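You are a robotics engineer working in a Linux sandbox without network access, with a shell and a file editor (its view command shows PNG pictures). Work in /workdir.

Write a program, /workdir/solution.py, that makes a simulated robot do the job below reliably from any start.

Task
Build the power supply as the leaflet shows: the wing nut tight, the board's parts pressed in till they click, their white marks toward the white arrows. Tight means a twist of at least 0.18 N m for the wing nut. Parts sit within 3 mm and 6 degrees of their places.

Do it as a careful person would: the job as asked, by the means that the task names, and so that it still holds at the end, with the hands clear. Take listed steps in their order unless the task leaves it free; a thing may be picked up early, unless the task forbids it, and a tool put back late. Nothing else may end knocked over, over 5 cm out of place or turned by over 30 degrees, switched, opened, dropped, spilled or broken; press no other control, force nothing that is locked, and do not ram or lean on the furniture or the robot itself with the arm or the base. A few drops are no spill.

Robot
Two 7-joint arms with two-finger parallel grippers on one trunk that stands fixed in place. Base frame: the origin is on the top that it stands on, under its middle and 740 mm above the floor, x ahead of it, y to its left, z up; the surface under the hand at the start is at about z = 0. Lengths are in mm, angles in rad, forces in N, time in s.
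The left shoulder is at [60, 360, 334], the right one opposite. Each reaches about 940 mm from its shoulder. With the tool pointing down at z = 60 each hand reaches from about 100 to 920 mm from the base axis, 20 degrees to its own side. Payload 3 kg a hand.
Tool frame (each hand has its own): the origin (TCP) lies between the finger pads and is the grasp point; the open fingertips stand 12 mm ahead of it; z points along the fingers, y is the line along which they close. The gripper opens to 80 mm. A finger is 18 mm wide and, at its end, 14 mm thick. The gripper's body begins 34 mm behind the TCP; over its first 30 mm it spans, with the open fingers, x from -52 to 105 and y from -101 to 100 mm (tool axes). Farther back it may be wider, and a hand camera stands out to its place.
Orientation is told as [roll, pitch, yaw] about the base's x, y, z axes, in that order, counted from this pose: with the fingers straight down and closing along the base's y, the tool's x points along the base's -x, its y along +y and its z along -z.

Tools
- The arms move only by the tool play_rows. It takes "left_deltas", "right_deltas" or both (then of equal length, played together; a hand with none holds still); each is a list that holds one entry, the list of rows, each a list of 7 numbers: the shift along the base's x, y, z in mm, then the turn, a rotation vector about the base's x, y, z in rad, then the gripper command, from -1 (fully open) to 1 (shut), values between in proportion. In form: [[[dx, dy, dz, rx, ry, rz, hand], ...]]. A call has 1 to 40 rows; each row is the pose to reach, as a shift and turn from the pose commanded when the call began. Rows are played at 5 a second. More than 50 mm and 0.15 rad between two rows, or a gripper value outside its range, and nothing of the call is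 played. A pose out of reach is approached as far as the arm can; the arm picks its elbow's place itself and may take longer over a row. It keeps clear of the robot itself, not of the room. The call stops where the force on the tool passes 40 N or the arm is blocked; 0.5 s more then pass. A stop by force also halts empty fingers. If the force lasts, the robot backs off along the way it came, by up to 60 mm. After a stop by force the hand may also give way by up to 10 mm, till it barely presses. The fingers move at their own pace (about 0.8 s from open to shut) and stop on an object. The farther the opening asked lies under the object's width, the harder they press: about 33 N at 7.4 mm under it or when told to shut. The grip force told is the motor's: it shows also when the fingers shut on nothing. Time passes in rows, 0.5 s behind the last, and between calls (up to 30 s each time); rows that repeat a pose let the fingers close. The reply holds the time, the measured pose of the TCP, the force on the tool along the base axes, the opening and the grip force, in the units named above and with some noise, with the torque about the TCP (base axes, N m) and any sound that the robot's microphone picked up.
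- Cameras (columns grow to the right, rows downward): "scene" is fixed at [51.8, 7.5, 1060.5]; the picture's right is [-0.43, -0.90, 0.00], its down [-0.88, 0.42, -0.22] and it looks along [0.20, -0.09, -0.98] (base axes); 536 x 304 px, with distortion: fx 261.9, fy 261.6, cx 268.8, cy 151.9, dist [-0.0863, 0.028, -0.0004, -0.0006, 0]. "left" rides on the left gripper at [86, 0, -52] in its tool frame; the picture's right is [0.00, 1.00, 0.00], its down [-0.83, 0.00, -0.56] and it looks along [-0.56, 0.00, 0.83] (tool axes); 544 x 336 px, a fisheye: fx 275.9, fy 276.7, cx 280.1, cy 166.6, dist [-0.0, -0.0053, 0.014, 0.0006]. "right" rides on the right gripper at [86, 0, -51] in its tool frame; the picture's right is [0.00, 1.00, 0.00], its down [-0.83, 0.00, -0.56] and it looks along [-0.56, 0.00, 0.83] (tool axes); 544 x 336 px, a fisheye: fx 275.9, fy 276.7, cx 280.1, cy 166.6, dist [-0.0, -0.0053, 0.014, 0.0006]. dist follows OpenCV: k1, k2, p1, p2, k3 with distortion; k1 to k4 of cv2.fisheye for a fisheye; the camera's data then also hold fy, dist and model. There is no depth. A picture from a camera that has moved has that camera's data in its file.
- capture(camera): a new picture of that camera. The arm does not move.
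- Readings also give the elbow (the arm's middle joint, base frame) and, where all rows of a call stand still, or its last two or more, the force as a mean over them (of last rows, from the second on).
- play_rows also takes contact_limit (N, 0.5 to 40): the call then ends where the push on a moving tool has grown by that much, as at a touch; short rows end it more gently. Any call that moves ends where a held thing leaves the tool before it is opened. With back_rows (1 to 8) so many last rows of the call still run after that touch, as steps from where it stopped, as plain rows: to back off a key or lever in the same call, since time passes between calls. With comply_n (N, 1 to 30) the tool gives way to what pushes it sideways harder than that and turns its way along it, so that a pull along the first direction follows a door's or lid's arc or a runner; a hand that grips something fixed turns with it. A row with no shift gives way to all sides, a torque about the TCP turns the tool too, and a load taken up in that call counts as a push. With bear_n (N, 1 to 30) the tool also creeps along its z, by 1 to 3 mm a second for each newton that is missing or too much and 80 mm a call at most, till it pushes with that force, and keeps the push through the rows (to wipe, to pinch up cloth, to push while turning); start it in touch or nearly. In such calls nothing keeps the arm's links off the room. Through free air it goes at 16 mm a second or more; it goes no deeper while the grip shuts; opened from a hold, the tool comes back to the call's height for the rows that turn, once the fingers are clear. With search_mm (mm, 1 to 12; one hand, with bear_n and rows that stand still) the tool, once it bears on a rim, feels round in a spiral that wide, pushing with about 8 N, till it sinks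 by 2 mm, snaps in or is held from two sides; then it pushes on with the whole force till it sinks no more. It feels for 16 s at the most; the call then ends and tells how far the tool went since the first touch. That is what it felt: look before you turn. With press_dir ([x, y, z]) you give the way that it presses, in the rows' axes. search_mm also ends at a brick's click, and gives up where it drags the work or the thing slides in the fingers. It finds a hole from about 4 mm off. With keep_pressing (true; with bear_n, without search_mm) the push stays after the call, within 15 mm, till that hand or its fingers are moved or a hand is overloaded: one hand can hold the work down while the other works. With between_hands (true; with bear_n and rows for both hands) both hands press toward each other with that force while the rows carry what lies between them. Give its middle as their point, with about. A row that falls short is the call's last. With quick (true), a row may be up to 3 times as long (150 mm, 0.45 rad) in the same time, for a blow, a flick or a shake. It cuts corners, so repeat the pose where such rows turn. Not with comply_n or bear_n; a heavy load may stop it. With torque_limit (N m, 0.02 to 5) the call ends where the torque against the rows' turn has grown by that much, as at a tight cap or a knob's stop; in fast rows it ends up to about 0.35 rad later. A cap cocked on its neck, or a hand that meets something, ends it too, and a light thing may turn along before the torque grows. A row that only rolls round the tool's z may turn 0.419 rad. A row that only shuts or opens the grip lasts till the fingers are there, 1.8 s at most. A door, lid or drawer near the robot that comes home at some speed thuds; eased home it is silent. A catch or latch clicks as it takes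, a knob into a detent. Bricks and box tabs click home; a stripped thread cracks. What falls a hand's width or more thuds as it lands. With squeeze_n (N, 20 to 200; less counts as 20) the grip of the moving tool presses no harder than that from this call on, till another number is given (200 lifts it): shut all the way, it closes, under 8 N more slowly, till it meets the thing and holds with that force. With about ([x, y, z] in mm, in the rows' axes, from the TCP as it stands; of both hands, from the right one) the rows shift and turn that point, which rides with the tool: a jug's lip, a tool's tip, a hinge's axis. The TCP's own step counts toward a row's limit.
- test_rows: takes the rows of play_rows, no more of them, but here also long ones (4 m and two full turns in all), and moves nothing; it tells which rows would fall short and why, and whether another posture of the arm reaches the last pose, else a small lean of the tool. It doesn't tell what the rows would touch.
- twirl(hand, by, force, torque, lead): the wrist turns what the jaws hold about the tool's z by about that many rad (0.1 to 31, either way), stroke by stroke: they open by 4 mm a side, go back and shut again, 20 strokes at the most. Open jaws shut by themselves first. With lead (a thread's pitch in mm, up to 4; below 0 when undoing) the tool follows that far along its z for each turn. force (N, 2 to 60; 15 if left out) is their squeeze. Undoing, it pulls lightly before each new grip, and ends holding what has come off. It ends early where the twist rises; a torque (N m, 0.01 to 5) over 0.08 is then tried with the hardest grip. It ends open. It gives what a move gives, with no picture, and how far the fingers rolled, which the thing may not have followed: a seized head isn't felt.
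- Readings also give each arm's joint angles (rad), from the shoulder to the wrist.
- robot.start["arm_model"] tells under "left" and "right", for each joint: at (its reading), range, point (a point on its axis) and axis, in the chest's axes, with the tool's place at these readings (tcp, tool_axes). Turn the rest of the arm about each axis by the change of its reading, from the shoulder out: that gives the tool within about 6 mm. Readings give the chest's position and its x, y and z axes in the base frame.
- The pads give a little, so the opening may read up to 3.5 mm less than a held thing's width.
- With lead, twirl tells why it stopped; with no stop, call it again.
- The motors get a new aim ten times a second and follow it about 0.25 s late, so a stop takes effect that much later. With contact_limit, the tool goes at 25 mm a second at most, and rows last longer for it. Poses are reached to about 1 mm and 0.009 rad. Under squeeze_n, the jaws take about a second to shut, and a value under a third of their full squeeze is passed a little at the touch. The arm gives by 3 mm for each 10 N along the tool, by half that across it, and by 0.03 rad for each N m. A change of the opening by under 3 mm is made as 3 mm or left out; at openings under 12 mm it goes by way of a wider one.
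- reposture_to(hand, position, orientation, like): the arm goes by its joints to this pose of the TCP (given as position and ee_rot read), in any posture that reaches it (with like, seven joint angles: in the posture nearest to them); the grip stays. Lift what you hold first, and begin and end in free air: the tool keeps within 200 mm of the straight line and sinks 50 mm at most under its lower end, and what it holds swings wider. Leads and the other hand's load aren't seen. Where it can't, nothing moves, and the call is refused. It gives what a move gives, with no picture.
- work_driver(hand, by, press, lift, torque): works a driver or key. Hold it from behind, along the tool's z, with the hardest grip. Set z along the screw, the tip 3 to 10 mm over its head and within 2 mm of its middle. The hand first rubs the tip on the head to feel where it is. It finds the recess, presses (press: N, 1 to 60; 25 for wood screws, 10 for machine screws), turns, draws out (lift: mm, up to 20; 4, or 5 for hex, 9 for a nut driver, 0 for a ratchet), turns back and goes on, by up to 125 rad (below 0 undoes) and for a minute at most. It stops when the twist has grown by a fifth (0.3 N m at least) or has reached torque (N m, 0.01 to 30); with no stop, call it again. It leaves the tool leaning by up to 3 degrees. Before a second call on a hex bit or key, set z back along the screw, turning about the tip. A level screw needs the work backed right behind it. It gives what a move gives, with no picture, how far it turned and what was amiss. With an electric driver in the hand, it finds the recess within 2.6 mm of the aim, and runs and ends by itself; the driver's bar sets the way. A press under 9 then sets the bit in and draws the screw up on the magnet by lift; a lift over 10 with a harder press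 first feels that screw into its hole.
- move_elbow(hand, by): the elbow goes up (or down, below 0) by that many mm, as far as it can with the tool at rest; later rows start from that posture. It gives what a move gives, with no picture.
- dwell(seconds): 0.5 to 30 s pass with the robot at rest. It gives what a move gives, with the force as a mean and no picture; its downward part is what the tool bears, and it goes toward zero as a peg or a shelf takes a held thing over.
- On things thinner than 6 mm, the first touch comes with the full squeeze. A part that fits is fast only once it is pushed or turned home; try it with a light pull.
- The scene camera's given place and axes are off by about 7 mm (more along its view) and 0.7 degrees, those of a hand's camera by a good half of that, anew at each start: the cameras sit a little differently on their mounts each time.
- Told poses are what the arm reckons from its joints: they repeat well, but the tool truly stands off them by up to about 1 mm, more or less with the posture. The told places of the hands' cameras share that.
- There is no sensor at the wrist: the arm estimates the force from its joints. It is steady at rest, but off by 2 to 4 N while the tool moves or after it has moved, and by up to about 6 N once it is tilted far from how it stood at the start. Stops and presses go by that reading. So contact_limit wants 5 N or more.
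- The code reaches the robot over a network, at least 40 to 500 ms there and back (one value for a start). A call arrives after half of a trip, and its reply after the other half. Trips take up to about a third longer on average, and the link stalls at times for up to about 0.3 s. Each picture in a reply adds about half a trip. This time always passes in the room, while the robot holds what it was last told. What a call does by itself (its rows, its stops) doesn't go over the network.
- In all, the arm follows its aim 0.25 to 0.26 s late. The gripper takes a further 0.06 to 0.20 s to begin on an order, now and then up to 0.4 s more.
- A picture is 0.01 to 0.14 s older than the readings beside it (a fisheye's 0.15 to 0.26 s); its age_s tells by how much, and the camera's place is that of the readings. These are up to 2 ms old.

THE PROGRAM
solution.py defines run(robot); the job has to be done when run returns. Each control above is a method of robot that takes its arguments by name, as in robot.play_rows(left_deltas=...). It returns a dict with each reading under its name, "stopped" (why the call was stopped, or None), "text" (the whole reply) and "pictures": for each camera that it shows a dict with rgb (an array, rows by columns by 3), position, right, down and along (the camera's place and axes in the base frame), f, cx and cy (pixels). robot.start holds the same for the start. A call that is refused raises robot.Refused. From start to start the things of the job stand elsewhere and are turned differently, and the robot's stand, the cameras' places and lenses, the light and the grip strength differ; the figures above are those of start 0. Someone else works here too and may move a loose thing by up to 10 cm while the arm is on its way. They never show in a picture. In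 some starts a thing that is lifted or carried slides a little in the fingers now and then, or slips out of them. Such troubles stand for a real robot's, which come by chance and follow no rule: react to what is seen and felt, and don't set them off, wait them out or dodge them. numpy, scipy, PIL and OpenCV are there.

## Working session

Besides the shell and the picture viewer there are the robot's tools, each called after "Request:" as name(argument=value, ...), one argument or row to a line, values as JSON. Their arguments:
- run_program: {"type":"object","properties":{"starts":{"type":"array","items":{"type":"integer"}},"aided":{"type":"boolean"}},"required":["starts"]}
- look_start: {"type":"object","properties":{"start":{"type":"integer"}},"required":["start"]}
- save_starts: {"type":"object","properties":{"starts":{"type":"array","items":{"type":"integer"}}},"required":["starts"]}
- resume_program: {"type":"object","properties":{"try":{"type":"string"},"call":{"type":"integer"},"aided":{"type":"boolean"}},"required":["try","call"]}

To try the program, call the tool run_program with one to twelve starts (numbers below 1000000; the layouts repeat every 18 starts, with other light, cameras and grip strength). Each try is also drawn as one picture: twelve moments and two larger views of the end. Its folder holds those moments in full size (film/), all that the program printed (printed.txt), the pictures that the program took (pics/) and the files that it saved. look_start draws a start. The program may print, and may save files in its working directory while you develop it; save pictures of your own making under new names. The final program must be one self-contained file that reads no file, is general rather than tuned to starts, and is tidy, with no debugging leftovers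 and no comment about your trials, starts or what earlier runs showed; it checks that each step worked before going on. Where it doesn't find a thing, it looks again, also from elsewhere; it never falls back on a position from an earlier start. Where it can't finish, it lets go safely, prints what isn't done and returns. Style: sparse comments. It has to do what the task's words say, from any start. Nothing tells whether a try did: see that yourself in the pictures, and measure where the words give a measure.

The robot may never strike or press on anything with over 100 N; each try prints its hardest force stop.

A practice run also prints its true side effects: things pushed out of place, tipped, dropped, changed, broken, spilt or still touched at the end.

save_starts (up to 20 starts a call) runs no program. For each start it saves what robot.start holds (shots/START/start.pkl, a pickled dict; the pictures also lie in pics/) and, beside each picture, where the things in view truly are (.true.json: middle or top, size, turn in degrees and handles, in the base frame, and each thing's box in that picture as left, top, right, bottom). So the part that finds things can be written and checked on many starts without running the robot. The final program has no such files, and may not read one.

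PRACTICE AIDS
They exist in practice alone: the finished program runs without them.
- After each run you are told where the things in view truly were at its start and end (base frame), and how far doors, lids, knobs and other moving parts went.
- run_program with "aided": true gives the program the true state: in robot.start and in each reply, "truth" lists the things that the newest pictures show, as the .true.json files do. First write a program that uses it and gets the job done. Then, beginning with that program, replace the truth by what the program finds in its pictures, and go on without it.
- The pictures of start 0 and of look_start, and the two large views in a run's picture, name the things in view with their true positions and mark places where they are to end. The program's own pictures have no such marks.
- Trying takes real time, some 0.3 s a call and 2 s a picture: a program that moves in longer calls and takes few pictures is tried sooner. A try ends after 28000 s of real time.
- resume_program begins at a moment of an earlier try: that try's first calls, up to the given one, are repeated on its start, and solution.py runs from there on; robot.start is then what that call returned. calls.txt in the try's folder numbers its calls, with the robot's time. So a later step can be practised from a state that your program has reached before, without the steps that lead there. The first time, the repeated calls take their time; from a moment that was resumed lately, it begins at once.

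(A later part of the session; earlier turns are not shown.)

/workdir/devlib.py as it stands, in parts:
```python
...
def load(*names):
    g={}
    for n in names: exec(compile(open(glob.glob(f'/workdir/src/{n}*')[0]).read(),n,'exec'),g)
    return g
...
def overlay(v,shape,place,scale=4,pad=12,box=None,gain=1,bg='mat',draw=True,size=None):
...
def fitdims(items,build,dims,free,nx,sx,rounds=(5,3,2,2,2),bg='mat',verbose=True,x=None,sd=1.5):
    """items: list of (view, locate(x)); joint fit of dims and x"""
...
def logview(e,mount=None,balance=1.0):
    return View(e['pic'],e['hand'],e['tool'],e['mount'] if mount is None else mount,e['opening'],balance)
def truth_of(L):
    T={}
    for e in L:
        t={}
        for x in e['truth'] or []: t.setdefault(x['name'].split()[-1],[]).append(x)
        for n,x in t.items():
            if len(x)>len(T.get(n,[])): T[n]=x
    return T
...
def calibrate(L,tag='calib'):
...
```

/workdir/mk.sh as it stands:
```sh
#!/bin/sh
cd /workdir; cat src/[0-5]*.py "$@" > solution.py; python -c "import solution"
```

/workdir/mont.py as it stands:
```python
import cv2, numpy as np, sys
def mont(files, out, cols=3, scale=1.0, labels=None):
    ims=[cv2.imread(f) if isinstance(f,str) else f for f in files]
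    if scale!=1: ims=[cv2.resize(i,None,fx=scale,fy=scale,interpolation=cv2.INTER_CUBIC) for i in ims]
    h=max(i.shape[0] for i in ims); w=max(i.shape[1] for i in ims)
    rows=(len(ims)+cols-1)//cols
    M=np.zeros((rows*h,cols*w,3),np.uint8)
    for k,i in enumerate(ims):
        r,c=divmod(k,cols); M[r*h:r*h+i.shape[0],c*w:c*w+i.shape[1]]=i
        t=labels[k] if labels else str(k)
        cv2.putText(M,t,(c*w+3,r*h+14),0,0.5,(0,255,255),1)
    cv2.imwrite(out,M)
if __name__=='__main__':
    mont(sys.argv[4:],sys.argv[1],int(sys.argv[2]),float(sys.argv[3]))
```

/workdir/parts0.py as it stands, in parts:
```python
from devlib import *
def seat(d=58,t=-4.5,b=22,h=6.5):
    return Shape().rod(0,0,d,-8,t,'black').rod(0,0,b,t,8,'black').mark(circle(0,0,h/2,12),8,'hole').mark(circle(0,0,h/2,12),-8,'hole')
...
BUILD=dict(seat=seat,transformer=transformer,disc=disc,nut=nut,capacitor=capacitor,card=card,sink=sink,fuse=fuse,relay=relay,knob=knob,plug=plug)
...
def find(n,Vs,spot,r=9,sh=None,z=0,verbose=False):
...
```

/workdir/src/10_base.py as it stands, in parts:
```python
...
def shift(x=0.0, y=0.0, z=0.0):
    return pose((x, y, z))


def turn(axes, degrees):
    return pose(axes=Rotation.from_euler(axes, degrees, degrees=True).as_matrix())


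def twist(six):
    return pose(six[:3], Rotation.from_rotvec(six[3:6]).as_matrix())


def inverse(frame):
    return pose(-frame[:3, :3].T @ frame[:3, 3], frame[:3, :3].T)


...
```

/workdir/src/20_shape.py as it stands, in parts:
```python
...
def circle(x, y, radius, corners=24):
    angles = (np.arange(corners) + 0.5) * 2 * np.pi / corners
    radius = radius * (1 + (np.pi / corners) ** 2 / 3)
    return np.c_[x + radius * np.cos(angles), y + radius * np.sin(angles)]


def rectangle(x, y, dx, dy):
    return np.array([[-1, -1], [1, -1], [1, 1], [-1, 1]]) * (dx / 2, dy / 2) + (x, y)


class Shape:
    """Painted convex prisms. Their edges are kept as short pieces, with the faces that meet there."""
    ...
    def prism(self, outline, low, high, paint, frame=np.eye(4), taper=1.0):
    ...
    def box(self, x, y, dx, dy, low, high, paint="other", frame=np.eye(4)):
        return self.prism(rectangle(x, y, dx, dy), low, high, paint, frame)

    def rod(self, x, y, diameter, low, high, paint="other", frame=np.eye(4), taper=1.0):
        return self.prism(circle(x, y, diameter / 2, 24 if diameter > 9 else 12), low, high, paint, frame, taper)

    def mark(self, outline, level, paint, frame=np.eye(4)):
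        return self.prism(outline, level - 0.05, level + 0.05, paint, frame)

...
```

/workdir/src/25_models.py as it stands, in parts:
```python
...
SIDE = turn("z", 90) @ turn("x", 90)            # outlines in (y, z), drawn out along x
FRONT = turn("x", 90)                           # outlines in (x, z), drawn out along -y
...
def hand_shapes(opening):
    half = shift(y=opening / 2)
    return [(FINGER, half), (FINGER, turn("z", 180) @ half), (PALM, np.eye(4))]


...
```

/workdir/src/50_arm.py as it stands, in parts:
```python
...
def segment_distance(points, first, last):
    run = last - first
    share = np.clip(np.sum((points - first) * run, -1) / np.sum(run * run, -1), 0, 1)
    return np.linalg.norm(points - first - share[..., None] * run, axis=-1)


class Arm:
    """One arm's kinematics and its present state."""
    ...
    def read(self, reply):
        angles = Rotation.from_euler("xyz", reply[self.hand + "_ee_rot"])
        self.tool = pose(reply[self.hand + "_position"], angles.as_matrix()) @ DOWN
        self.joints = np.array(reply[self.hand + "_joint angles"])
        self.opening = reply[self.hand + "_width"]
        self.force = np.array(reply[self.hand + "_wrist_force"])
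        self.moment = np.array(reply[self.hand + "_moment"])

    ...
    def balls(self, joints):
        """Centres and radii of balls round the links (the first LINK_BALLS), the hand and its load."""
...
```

```bash
cd /workdir; grep -v 'refused\|reposture off None' runs/010_start1/printed.txt | cut -c1-200; grep -c refused runs/010_start1/printed.txt;  grep refused runs/010_start1/printed.txt | cut -c1-60 | sort | uniq -c
```

```text
  . seat [-0.67 -0.13 -0.2 ] [-0.  0.  1.]
  . None
  . width 56.6 22.2
solution.py:744: UserWarning: Gimbal lock detected. Setting third angle to zero since it is not possible to uniquely determine all angles.
  if all(self.reposture(arm, joints, target if k == len(stops) - 1 else None)
  . width 56.6
  . transformer [-0.62  1.01  1.82] [-0.04  0.07  1.  ]
  . None
  . width 57.5 25.1
  . width 57.4
  . astray None 257.33 85.61 [-1.43  0.59  1.9   3.03 -0.65 -0.57  0.01]
  . disc [-0.45  0.74 -0.59] [ 0.01 -0.    1.  ]
  . None
  . width 49.3 24.4
  . width 49.3
  . nut [-0.91  1.23  0.44] [ 0.99 -0.14 -0.04]
  . stopped in row 6 (left hand): the force on the tool changed by as much as was asked; the commanded pose now lies on the row's line, as far along as the tool got
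  . width 0.0 0.1
  . width 0.0
  . capacitor [ 0.82  0.24 -1.05] [0.73 0.69 0.04]
  . None
  . width 23.8 23.5
  . width 23.8
  . card [ 0.26 -0.3  -0.1 ] [-0.01  0.01  1.  ]
  . None
  . width 1.1 23.7
  . width 1.1
  . sink [-0.09 -0.04 -0.37] [-0.18 -0.98 -0.02]
  . None
  . width 29.7 25.9
  . width 29.7
  . fuse [-0.16  0.25  0.83] [-0.06  0.1   0.99]
  . None
  . width 9.1 25.0
  . width 9.0
  . relay [-0.53 -0.25 -0.57] [-0.3  -0.95 -0.01]
  . no grasp
  . knob [-0.03 -0.25 -0.06] [-0.01 -0.01  1.  ]
  . None
  . width 23.2 24.3
  . width 23.2
  . plug [ 0.31  0.02 -0.53] [0.31 0.95 0.02]
  . no grasp
  . end 485.72 1169.9
80
      2   . refused it found no way there; nothing moved [ 0.02  0.2
      1   . refused it found no way there; nothing moved [ 0.07 -0.3
      1   . refused it found no way there; nothing moved [ 0.15 -0.1
      1   . refused it found no way there; nothing moved [ 0.19 -0.3
      1   . refused it found no way there; nothing moved [ 0.2  -0.1
      1   . refused it found no way there; nothing moved [ 0.29 -0.3
      1   . refused it found no way there; nothing moved [ 0.29 -0.4
      1   . refused it found no way there; nothing moved [ 0.42  0.1
      1   . refused it found no way there; nothing moved [ 0.43 -1.1
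      1   . refused it found no way there; nothing moved [ 0.68 -0.9
      2   . refused it found no way there; nothing moved [ 0.78 -0.3
      2   . refused it found no way there; nothing moved [ 0.82 -0.8
     10   . refused it found no way there; nothing moved [ 0.83 -0.1
      1   . refused it found no way there; nothing moved [ 0.84 -0.3
      4   . refused it found no way there; nothing moved [ 0.9  -0.8
      3   . refused it found no way there; nothing moved [ 0.92 -0.8
      1   . refused it found no way there; nothing moved [ 0.94 -0.7
      2   . refused it found no way there; nothing moved [ 1.    0.1
      1   . refused it found no way there; nothing moved [ 1.02  0.1
      1   . refused it found no way there; nothing moved [ 1.18  0.0
      1   . refused it found no way there; nothing moved [ 1.22  0.0
      1   . refused it found no way there; nothing moved [ 1.3   0.0
      1   . refused it found no way there; nothing moved [ 1.68 -0.2
     11   . refused it found no way there; nothing moved [ 1.83 -0.4
     12   . refused it found no way there; nothing moved [-0.81  0.3
      1   . refused it found no way there; nothing moved [-0.89  0.5
      8   . refused it found no way there; nothing moved [-0.89  0.8
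      1   . refused it found no way there; nothing moved [-0.9   0.7
      2   . refused it found no way there; nothing moved [-0.9   0.8
      1   . refused it found no way there; nothing moved [-0.98 -0.3
      1   . refused it found no way there; nothing moved [-1.13 -0.3
      1   . refused it found no way there; nothing moved [-1.2  -0.3
      1   . refused it found no way there; nothing moved [-1.69  0.7
```

View /workdir/runs/010_start1/film.png

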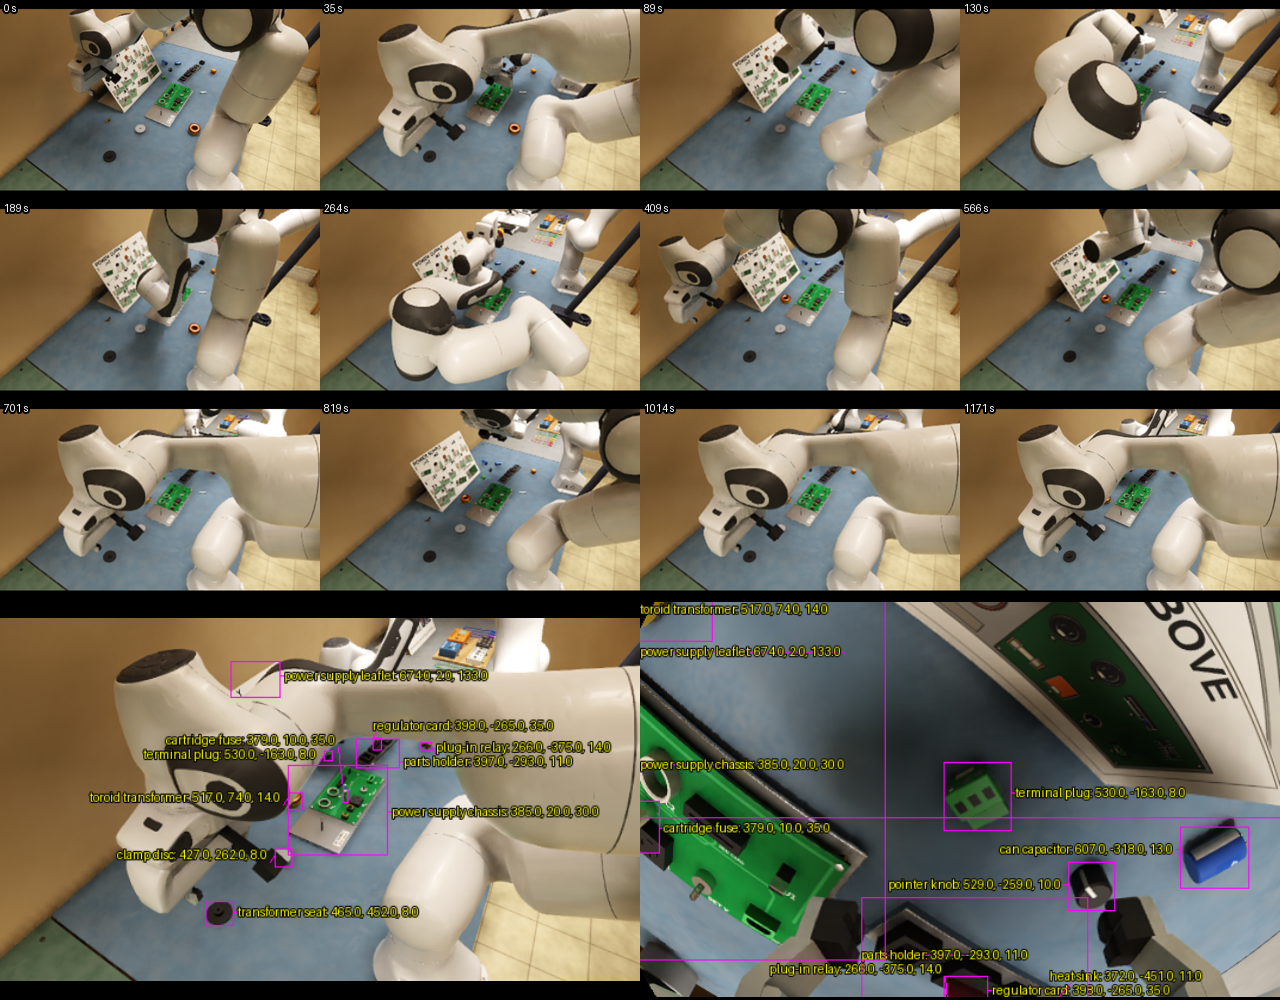

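```bash
cd /workdir && cat > tmp/r1.py <<'E'
import re,pickle,numpy as np,sys
sys.path.insert(0,'.')
from devlib import *
st=pickle.load(open('shots/1/start.pkl','rb'))
A=Arm('left',st); print(A.low,A.high)
seen=set()
def feat(b):
    c,r,p=A.balls(b); c=c[0]; col=A.shoulder
    d1=segment_distance(c[7:],col*(1,1,0),col)-r[7:]
    d2=segment_distance(c[13:],p[0,1],p[0,2])-r[13:]
    d3=np.linalg.norm(c[16:,None]-c[5:13],axis=-1)-r[16:,None]-r[5:13]
    return f'col {d1.min():.0f}({d1.argmin()+7}) upper {d2.min():.0f} fore {d3.min():.0f}{np.unravel_index(d3.argmin(),d3.shape)[0]+16,np.unravel_index(d3.argmin(),d3.shape)[1]+5}'.replace('np.int64','')
for l in open('runs/010_start1/printed.txt'):
    if 'refused' not in l: continue
    a,b=[np.array(x.split(),float) for x in re.findall(r'\[([^\]]*)\]',l)]
    if np.abs(a-b).max()>0.45: continue
    k=tuple(a.round(1))
    if k in seen: continue
    seen.add(k)
    print(a,feat(a),'->',b,feat(b))
E
python tmp/r1.py | sed 's/  */ /g'
cat > tmp/v3.py <<'E'
import sys; sys.path.insert(0,'.')
from parts0 import *
L=pickle.load(open('runs/010_start1/log.pkl','rb'))
ims=[];lab=[]
for i,e in enumerate(L):
    if 'H' not in e or e['tag'].startswith('nut'): continue
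    v=logview(e); P=e['holder']@e['H']; n=e['tag'].split()[0]
    ims.append(overlay(v,BUILD[n](),inverse(v.camera)@P,size=200,gain=1.7,pad=8,draw=False)); lab.append(f"{i} {n}")
print(len(ims))
mont(ims,'tmp/a.png',8,1,lab)
E
python tmp/v3.py
```

```text
[-2.86 -1.73 -2.86 0.1 -2.86 -0.58 -3.65] [2.86 1.73 2.86 3.04 2.86 3.12 2.08]
[-0.9 0.75 1.79 2.5 -1.11 1.05 0.95] col 249(8) upper 320 fore 20((33), (9)) -> [-0.88 0.95 1.54 2.85 -1.16 1.12 0.92] col 150(8) upper 215 fore 20((33), (9))
[-0.9 0.82 1.67 2.68 -1.12 1.05 0.93] col 199(8) upper 269 fore 20((33), (9)) -> [-0.88 0.95 1.54 2.85 -1.16 1.12 0.92] col 150(8) upper 215 fore 20((33), (9))
[-0.89 0.85 1.61 2.77 -1.11 1.06 0.91] col 174(8) upper 241 fore 20((33), (9)) -> [-0.88 0.95 1.54 2.85 -1.16 1.12 0.92] col 150(8) upper 215 fore 20((33), (9))
[-0.89 0.85 1.58 2.81 -1.11 1.04 0.9 ] col 163(8) upper 228 fore 20((33), (9)) -> [-0.88 0.95 1.54 2.85 -1.16 1.12 0.92] col 150(8) upper 215 fore 20((33), (9))
[-0.89 0.86 1.58 2.83 -1.11 1.04 0.9 ] col 157(8) upper 222 fore 20((33), (9)) -> [-0.88 0.9 1.56 2.83 -1.14 1.08 0.91] col 156(8) upper 222 fore 20((33), (9))
[ 0.68 -0.96 -1.19 2.77 -1. 1.15 0.33] col 178(8) upper 241 fore 20((33), (9)) -> [ 0.99 -0.94 -1.64 2.84 -1.42 0.95 0.62] col 148(8) upper 219 fore 20((33), (9))
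[ 0.82 -0.88 -1.4 2.81 -1.17 0.99 0.45] col 161(8) upper 228 fore 20((33), (9)) -> [ 0.99 -0.94 -1.64 2.84 -1.42 0.95 0.62] col 148(8) upper 219 fore 20((33), (9))
[ 0.9 -0.84 -1.51 2.83 -1.26 0.92 0.52] col 153(8) upper 222 fore 20((33), (9)) -> [ 0.99 -0.94 -1.64 2.84 -1.42 0.95 0.62] col 148(8) upper 219 fore 20((33), (9))
[ 0.94 -0.78 -1.54 2.84 -1.26 0.84 0.55] col 150(8) upper 219 fore 20((33), (9)) -> [ 0.96 -0.87 -1.58 2.84 -1.34 0.91 0.58] col 149(8) upper 219 fore 20((33), (9))
[-1.13 -0.32 1.73 2.52 -1.94 -0.33 -2.69] col 242(8) upper 277 fore 20((33), (12)) -> [-1.3 -0.29 1.91 2.87 -1.96 -0.47 -2.46] col 143(8) upper 179 fore 20((33), (12))
[-1.2 -0.31 1.8 2.69 -1.94 -0.41 -2.58] col 194(8) upper 231 fore 20((33), (12)) -> [-1.3 -0.29 1.91 2.87 -1.96 -0.47 -2.46] col 143(8) upper 179 fore 20((33), (12))
[ 1.83 -0.4 -1.31 2.85 -1.6 0.45 -0.34] col 144(8) upper 215 fore 20((33), (9)) -> [ 2.05 -0.72 -1.57 2.92 -1.33 0.82 -0.02] col 126(8) upper 193 fore 20((33), (9))
[-0.81 0.32 1.51 2.81 -1.43 0.46 0.21] col 156(8) upper 228 fore 20((33), (9)) -> [-0.95 0.59 1.53 2.86 -1.42 0.71 0.11] col 142(8) upper 212 fore 20((33), (9))
[ 0.02 0.21 0.91 2.55 2.78 -0.49 0.72] col 222(30) upper 226 fore 20((33), (9)) -> [ 0.14 0.06 0.69 2.58 2.57 -0.07 0.34] col 232(15) upper 231 fore 20((33), (9))
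[ 0.83 -0.1 -1.2 2.83 -1.58 0.19 1.19] col 150(8) upper 222 fore 20((33), (9)) -> [ 1.05 0.02 -1.42 2.87 -1.79 0. 1.41] col 140(8) upper 202 fore 20((33), (9))
[ 1.22 0.05 -1.43 2.83 -1.09 -0.36 -2.28] col 157(8) upper 222 fore 20((33), (12)) -> [ 1.12 0.05 -1.38 2.84 -1.54 -0.34 -2.33] col 147(8) upper 219 fore 20((33), (12))
[ 1.18 0.04 -1.41 2.84 -1.3 -0.34 -2.32] col 149(8) upper 219 fore 20((33), (12)) -> [ 1.12 0.05 -1.38 2.84 -1.54 -0.34 -2.33] col 147(8) upper 219 fore 20((33), (12))
[ 1.02 0.11 -1.36 2.83 -2.3 -0.34 -2.09] col 148(29) upper 168 fore 20((33), (12)) -> [ 1.13 0.1 -1.45 2.84 -2. -0.35 -1.92] col 153(8) upper 186 fore 20((33), (12))
64
```

View /workdir/tmp/a.png

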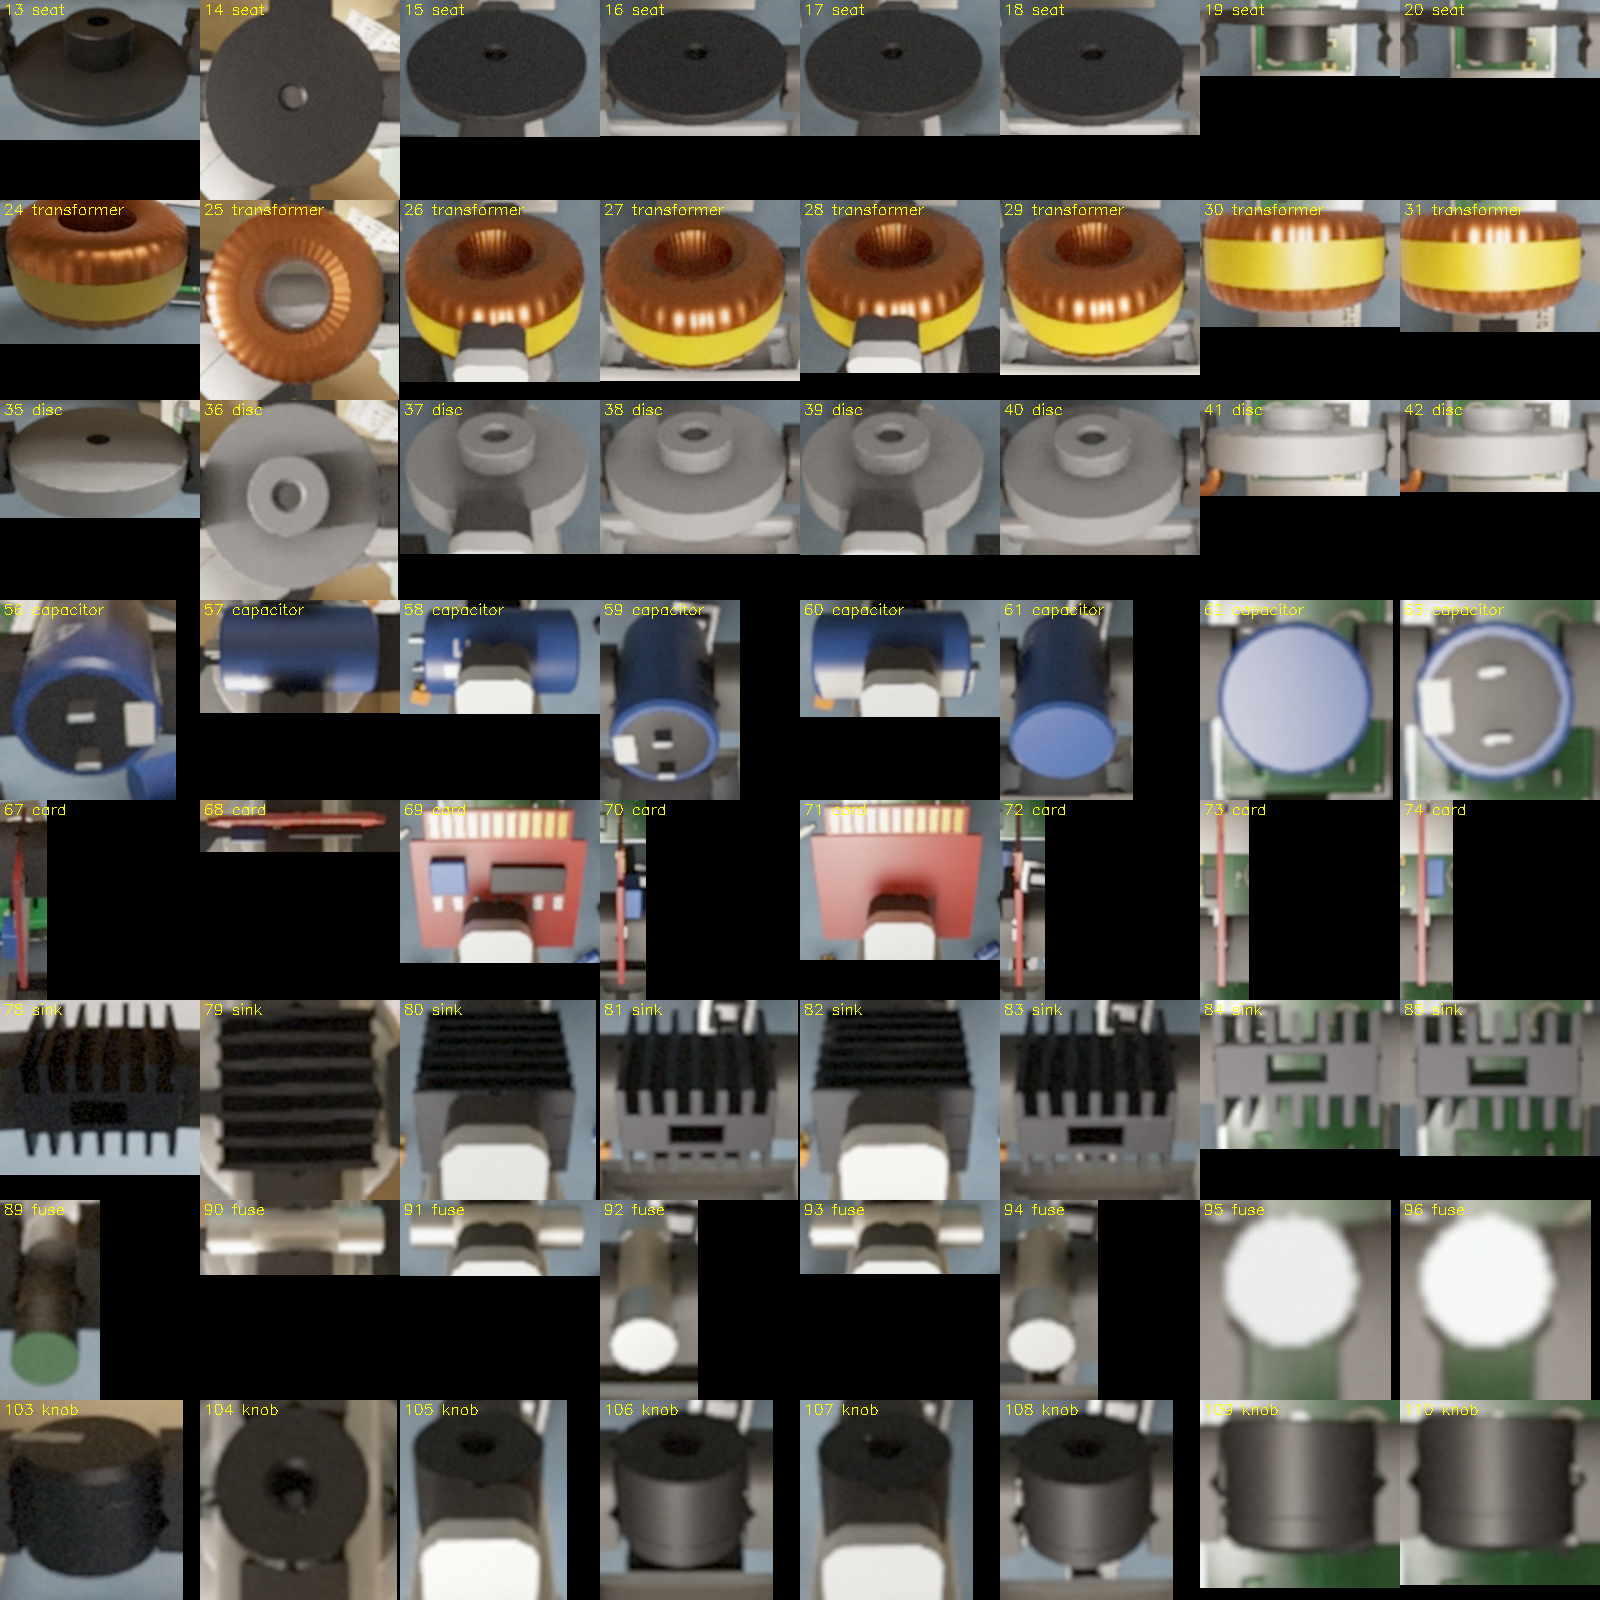

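```bash
cd /workdir
ls runs/003_start0/pics | head -30; python - <<'E'
import cv2,pickle
L=pickle.load(open('/workdir/runs/010_start1/log.pkl','rb'))
print([(i,e['tag']) for i,e in enumerate(L) if 'table' in e['tag'] or 'nut' in e['tag']])
E
sed -n '/contact\|play_rows/p' runs/010_start1/calls.txt | wc -l
```

```text
000_left.json
000_left.png
000_right.json
000_right.png
000_scene.json
000_scene.png
005_left.json
005_left.png
007_left.json
007_left.png
009_left.json
009_left.png
012_left.json
012_left.png
014_left.json
014_left.png
017_left.json
017_left.png
019_left.json
019_left.png
023_left.json
023_left.png
025_left.json
025_left.png
028_left.json
028_left.png
030_left.json
030_left.png
032_left.json
032_left.png
[(10, 'seat table'), (11, 'seat table'), (12, 'seat table'), (21, 'transformer table'), (22, 'transformer table'), (23, 'transformer table'), (32, 'disc table'), (33, 'disc table'), (34, 'disc table'), (43, 'nut table'), (44, 'nut table'), (45, 'nut own'), (46, 'nut shown'), (47, 'nut shown'), (48, 'nut shown'), (49, 'nut shown'), (50, 'nut shown'), (51, 'nut shown'), (52, 'nut shown'), (53, 'capacitor table'), (54, 'capacitor table'), (55, 'capacitor table'), (64, 'card table'), (65, 'card table'), (66, 'card table'), (75, 'sink table'), (76, 'sink table'), (77, 'sink table'), (86, 'fuse table'), (87, 'fuse table'), (88, 'fuse table'), (97, 'relay table'), (98, 'relay table'), (99, 'relay table'), (100, 'knob table'), (101, 'knob table'), (102, 'knob table'), (111, 'plug table'), (112, 'plug table'), (113, 'plug table')]
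72
```

```bash
cd /workdir && python - <<'E'
import cv2
from mont import mont
ims=[cv2.rotate(cv2.imread(f'runs/003_start0/pics/{k}_left.png'),cv2.ROTATE_180) for k in('005','007','009','012')]
mont(ims,'tmp/a.png',2,1.45)
E
```

```text
(no output)
```

View /workdir/tmp/a.png

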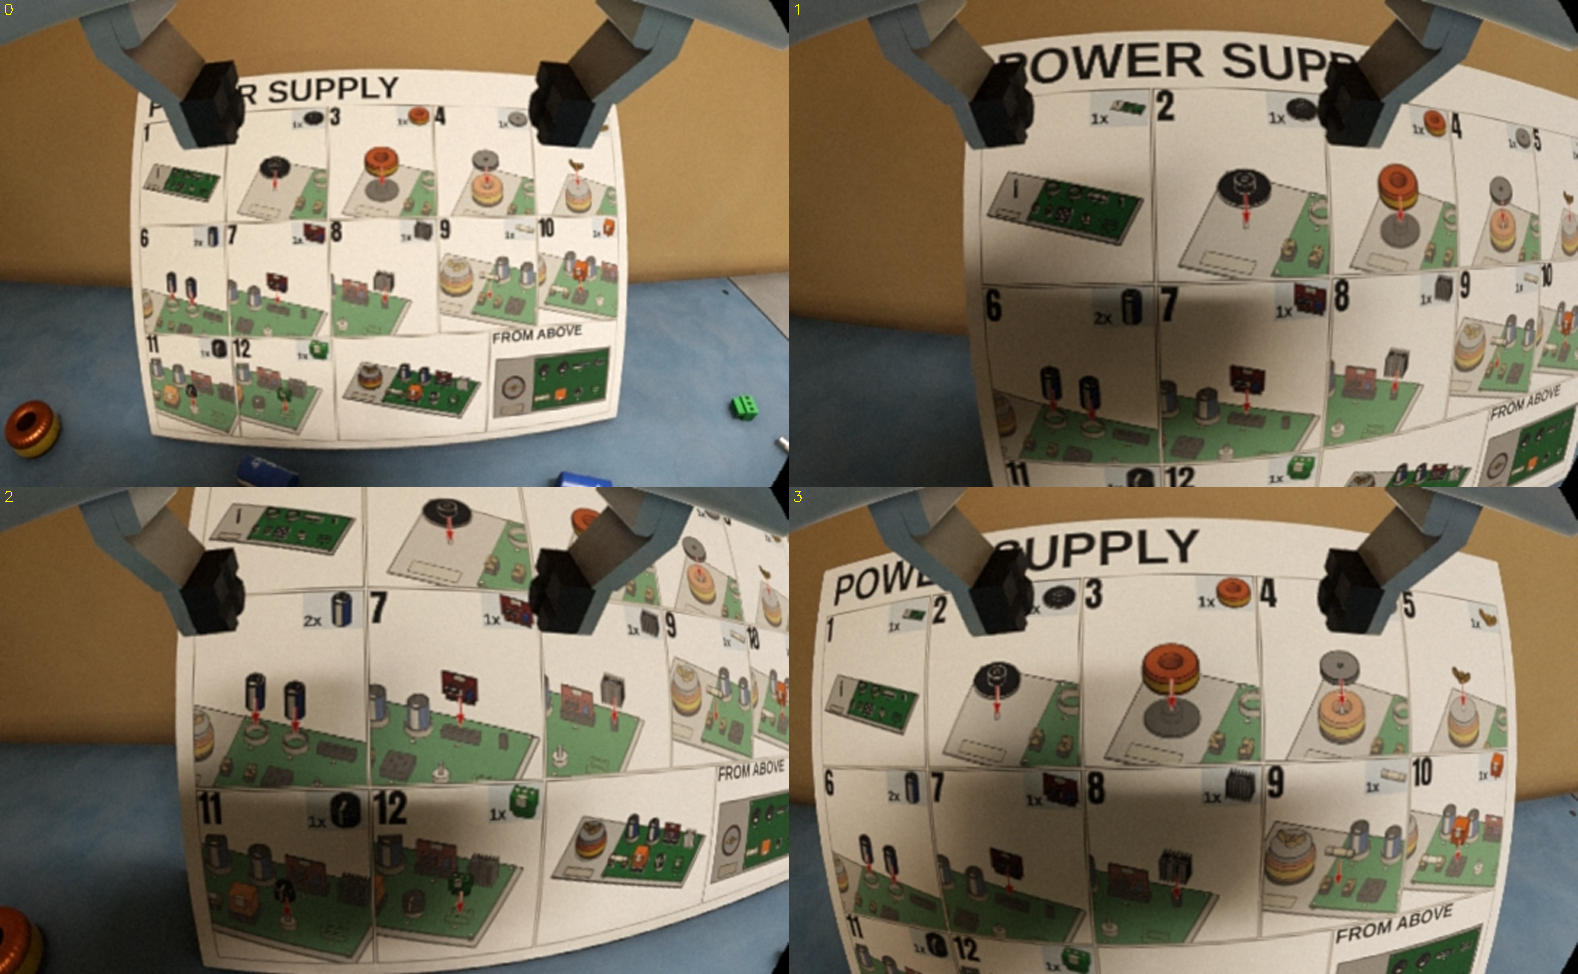

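```bash
cd /workdir && cat > tmp/v4.py <<'E'
import sys; sys.path.insert(0,'.')
from parts0 import *
L=pickle.load(open('runs/010_start1/log.pkl','rb'))
f=lambda i,g=1.6:cv2.rotate(np.clip(255*(L[i]['pic']['rgb'][...,::-1]/255)**(1/g),0,255).astype(np.uint8),cv2.ROTATE_180)
mont([f(111),f(113),f(43),f(44)],'tmp/a.png',2,1.45)
E
python tmp/v4.py
```

```text
(no output)
```

View /workdir/tmp/a.png

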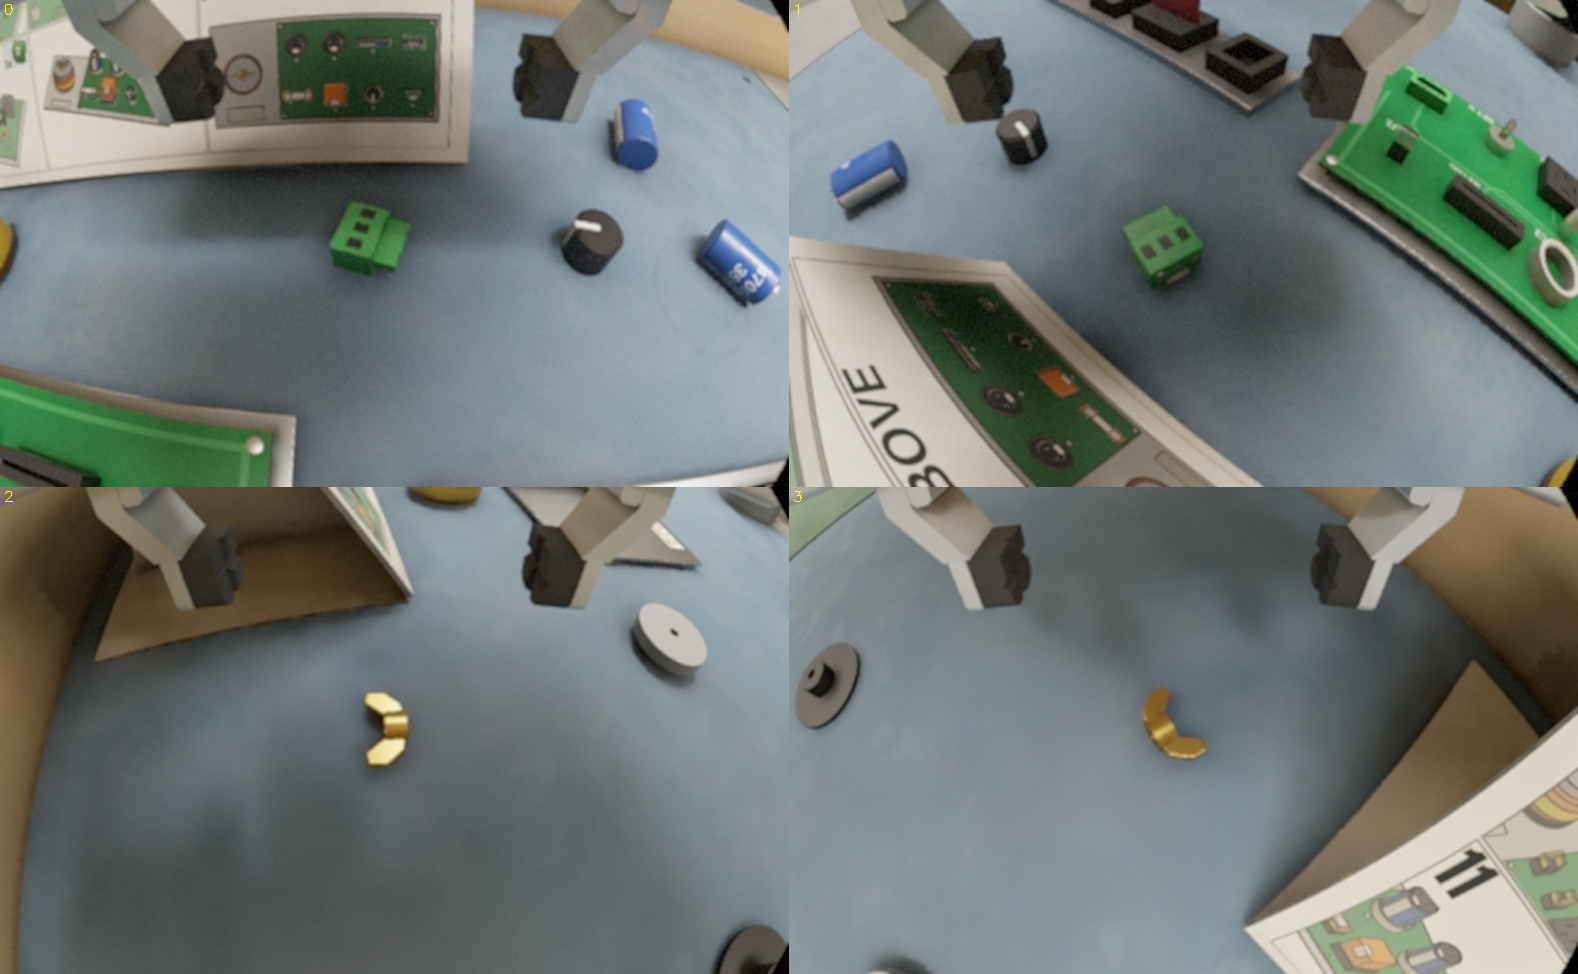

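```bash
cd /workdir && python - <<'E'
s=open('parts0.py').read()
a=s.index('def seat'); b=s.index('BUILD=')
new='''def seat(d=57.5,z0=-8,t=-5.2,b=21,z1=8,h=7):
    return Shape().rod(0,0,d,z0,t,'black').rod(0,0,b,t,z1,'black').mark(circle(0,0,h/2,12),z1,'hole').mark(circle(0,0,h/2,12),z0,'hole')
def transformer(d=58,y1=6.5,z2=11.5,d2=54.5,d3=46,z3=14,h=24,hz=0):
    s=Shape().rod(0,0,d,-y1,y1,'yellow')
    for F in(np.eye(4),turn('x',180)):
        s.rod(0,0,d-.4,y1,z2,'copper',F,d2/d).rod(0,0,d2,z2,z3,'copper',F,d3/d2).mark(circle(0,0,h/2),z3,'other',F)
    return s
def disc(d=50,z1=7.5,t=-1.5,b=20.5,z0=-7.5,h=7):
    return Shape().rod(0,0,d,t,z1,'grey').rod(0,0,b,z0,t,'grey').mark(circle(0,0,h/2,12),z1,'hole').mark(circle(0,0,h/2,12),z0,'hole')
def nut(b=13,z0=-8.5,t=0.5,w=1.5,y1=6,z1=-7,y2=12,z2=-5,y3=17,z3=2,y4=15.5,z4=8.5,y5=10,z5=7,y6=6,z6=0,h=6):
    s=Shape(3).rod(0,0,b,z0,t,'brass')
    for k in(-1,1): s.prism([(k*y1,z1),(k*y2,z2),(k*y3,z3),(k*y4,z4),(k*y5,z5),(k*y6,z6)],-w,w,'brass',SIDE)
    return s.mark(circle(0,0,h/2,12),t,'other').mark(circle(0,0,h/2,12),z0,'other')
def capacitor(d=24.5,z0=-23.5,z1=18.5,sw=7,s0=-22.5,s1=17.5,py=5.3,pw=1,pl=4,pz=23.5,t=21,so=12.5,mx=-9,mdx=4.5,mdy=8.5):
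    s=Shape().rod(0,0,d,z0,z1,'blue').box(-so+.6,0,1.2,sw,s0,s1,'white').mark(circle(0,0,t/2),z1,'black').mark(rectangle(mx,0,mdx,mdy),z1+.3,'white')
    for k in(-1,1): s.box(0,k*py,pl,pw,z1,pz,'steel')
    return s
def card(x=2.2,t=1.6,w=44,z1=21,z0=-13,zb=-21,tw=35,gw=33,ly=0,lz=15.5,lw=14,lh=8,by=-13,bz=-3,bw=8,bh=8,bt=4.5,ky=7,kz=-3,kw=18,kh=7,kt=3):
    s=Shape().box(x,0,t,w,z0,z1,'red').box(x,0,t,tw,zb,z0,'brass'); f=x-t/2
    return s.mark(rectangle(ly,lz,lw,lh),f-.1,'white',SIDE).box(f-bt/2,by,bt,bw,bz-bh/2,bz+bh/2,'blue').box(f-kt/2,ky,kt,kw,kz-kh/2,kz+kh/2,'black')
def sink(c=9,f=1.6,w=30,t=21,sx=5,sy=10.6,z=15):
    s=Shape().box(0,0,c,w-.2,-z,z,'black')
    for y in np.linspace(-1,1,7)*(w-f)/2: s.box(0,y,t,f,-z,z,'black')
    return s.mark(rectangle(0,0,sx,sy),-z,'hole').mark(rectangle(0,0,sx,sy),z,'hole')
def fuse(d=10,c=9.4,l=9.5,e=19):
    return Shape().rod(0,0,d,-l,l,'white',FRONT).rod(0,0,c,l,e,'steel',FRONT).rod(0,0,c,-e,-l,'steel',FRONT)
def relay(w=28,z0=-8,z1=18,zb=-18,p=8.4,q=8.1,bw=6.3,bt=.8,mz=12,mw=14,mh=8):
    s=Shape().box(0,0,w,w,z0,z1,'orange').mark(rectangle(0,mz,mw,mh),-w/2-.1,'white',SIDE)
    for r in((p,0,bt,bw),(-q,0,bw,bt),(0,p,bw,bt),(0,-p,bw,bt)): s.box(*r,zb,z0,'brass')
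    return s
def knob(d=23.5,z0=-10,z1=9.5,lw=2.6,l0=-1.5,so=12.2,s0=-8,h=6.2):
    return Shape().rod(0,0,d,z0,z1,'black').box((l0-so)/2,0,so+l0,lw,z1,z1+.5,'white').box(-so+.5,0,1,lw,s0,z1,'white').mark(circle(0,0,h/2,12),z0,'hole')
def plug(dx=14.5,dy=24,z0=-3,z1=12.5,zb=-13,nx=7.6,ny=20.2,ch=2,hz=4.5,hp=7.5,hw=4,hh=5,mw=10,mx=2,sd=4.5,sx=.5):
    s=Shape().box(0,0,dx,dy,z0,z1,'green').prism([(nx/2,-ny/2),(nx/2,ny/2),(ch-nx/2,ny/2),(-nx/2,ny/2-ch),(-nx/2,ch-ny/2),(ch-nx/2,-ny/2)],zb,z0,'green')
    for k in(-1,0,1): s.mark(rectangle(k*hp,hz,hw,hh),dx/2+.1,'black',SIDE).mark(circle(sx,k*hp,sd/2,12),z1+.1,'steel')
    return s.box(-dx/2+mx/2-.2,0,mx,mw,z1-2,z1+.3,'white')
'''
open('parts0.py','w').write(s[:a]+new+s[b:])
E
cat > fitparts.py <<'E'
from parts0 import *
import inspect,sys
L=pickle.load(open('runs/010_start1/log.pkl','rb')); T=truth_of(L); _,W=calibrate(L)
L8=pickle.load(open('runs/008_start8/log.pkl','rb')); T8=truth_of(L8); M8,W8=pickle.load(open('tmp/cal008_start8.pkl','rb'))
T={}
for e in L[:12]+L[50:60]:
    for t in e['truth']: T.setdefault(t['name'].split()[-1],t)
T['capacitor']=dict(centre=[516,-355,13])
T0={t['name'].split()[-1]:t for f in glob.glob('shots/1/pics/*true.json') for t in __import__('json').load(open(f))['things']}
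def fit(n,show=True):
    sh=BUILD[n](); groups=[]
    Vs=[logview(e,None,W[e['hand']]) for e in L if e['tag']==n+' table']; c=(T if n=='capacitor' or n not in T0 else T0)[n]['centre']
    P=find(n,Vs,c,z=14 if n=='card' else 0); groups.append([(v,inverse(v.camera),P) for v in Vs])
    E=[e for e in L if e['tag'] in(n+' shown',n+' own')]
    if E and n!='nut':
        H=inverse(E[0]['holder']@shift(z=110))@P; g=[]
        for e in E:
            v=logview(e,None,W[e['hand']])
            if e['hand']!=e['by']: v.hiding=[(s,e['holder']@p) for s,p in hand_shapes(e['width'])]
            g.append((v,inverse(v.camera)@(e['holder'] if e['hand']!=e['by'] else v.tool),H))
        groups.append(g)
    Vs=[logview(e,M8[e['hand']],W8[e['hand']]) for e in L8 if e['tag']==n]
    if len(Vs)==3: P=find(n,Vs,T8[n][-1]['centre']); groups.append([(v,inverse(v.camera),P) for v in Vs])
    items=[]; k=6*len(groups); sx=[1.5,1.5,1.5,.05,.05,.05]*len(groups)
    for gi,g in enumerate(groups):
        for v,A,B in g:
            items.append((v,lambda x,A=A,B=B,gi=gi,k=k:shift(*x[k:k+3])@A@B@twist(x[6*gi:6*gi+6]))); k+=3; sx+=[.9,.9,.9]
    D={k:p.default for k,p in inspect.signature(BUILD[n]).parameters.items()}
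    print(n,end=': ')
    _,x=fitdims(items,BUILD[n],D,[],len(sx),sx,(7,5,3),verbose=False,bg='other')
    D,x=fitdims(items,BUILD[n],D,list(D),len(sx),sx,(3,3,2,2),x=x,sd=.8,verbose=False,bg='other'); print(','.join(f'{k}={v:.2f}' for k,v in D.items()))
    return [overlay(v,BUILD[n](**D),f(x),size=200,gain=1.6,pad=5) for v,f in items]
if __name__=='__main__':
    ims=[]
    for n in sys.argv[1:]:
        r=fit(n); ims+=(r+[np.zeros((2,2,3),np.uint8)]*8)[:8] if len(r)<=8 else r[1:7]+r[9:11]
    mont(ims,'tmp/a.png',8)
E
python fitparts.py seat transformer disc nut capacitor card sink fuse relay knob plug
```

```text
left [ 0.14 -3.05 -0.02] [-0.42  0.13  0.35] [-0.33  1.1  -0.21] -0.2
right [-4.66 -0.8   3.73] [ 0.1   0.31 -0.24] [0.16 0.74 0.06] -0.09
seat: d=57.89,z0=-8.24,t=-4.59,b=20.59,z1=7.55,h=6.52
transformer: d=59.19,y1=6.15,z2=10.75,d2=57.04,d3=49.95,z3=13.53,h=24.70,hz=0.00
disc: d=50.20,z1=7.47,t=-1.48,b=19.70,z0=-7.63,h=6.39
nut: b=13.12,z0=-8.43,t=0.51,w=1.50,y1=6.00,z1=-7.00,y2=12.00,z2=-5.00,y3=17.00,z3=2.00,y4=15.50,z4=8.50,y5=9.98,z5=7.02,y6=5.89,z6=0.08,h=5.89
capacitor: d=23.86,z0=-23.11,z1=18.37,sw=8.09,s0=-22.18,s1=17.04,py=4.99,pw=1.23,pl=4.02,pz=23.43,t=20.83,so=11.84,mx=-9.16,mdx=4.89,mdy=8.58
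card: x=1.84,t=1.80,w=43.71,z1=20.76,z0=-13.63,zb=-19.99,tw=35.70,gw=33.00,ly=-0.12,lz=16.80,lw=14.11,lh=8.70,by=-12.56,bz=-4.17,bw=8.53,bh=9.24,bt=4.47,ky=7.55,kz=-3.16,kw=18.69,kh=6.90,kt=2.60
sink: c=9.14,f=1.62,w=29.96,t=20.80,sx=5.09,sy=10.78,z=14.92
fuse: d=9.79,c=10.29,l=9.56,e=19.27
relay: w=27.46,z0=-7.99,z1=17.66,zb=-18.04,p=8.84,q=8.08,bw=5.93,bt=1.11,mz=12.37,mw=13.88,mh=8.19
knob: d=23.46,z0=-9.21,z1=9.36,lw=3.27,l0=-0.98,so=12.69,s0=-8.58,h=7.20
plug: dx=14.64,dy=23.41,z0=-3.42,z1=12.96,zb=-12.85,nx=7.78,ny=20.98,ch=2.88,hz=4.26,hp=7.59,hw=4.21,hh=5.90,mw=10.07,mx=3.35,sd=5.21,sx=1.51
```

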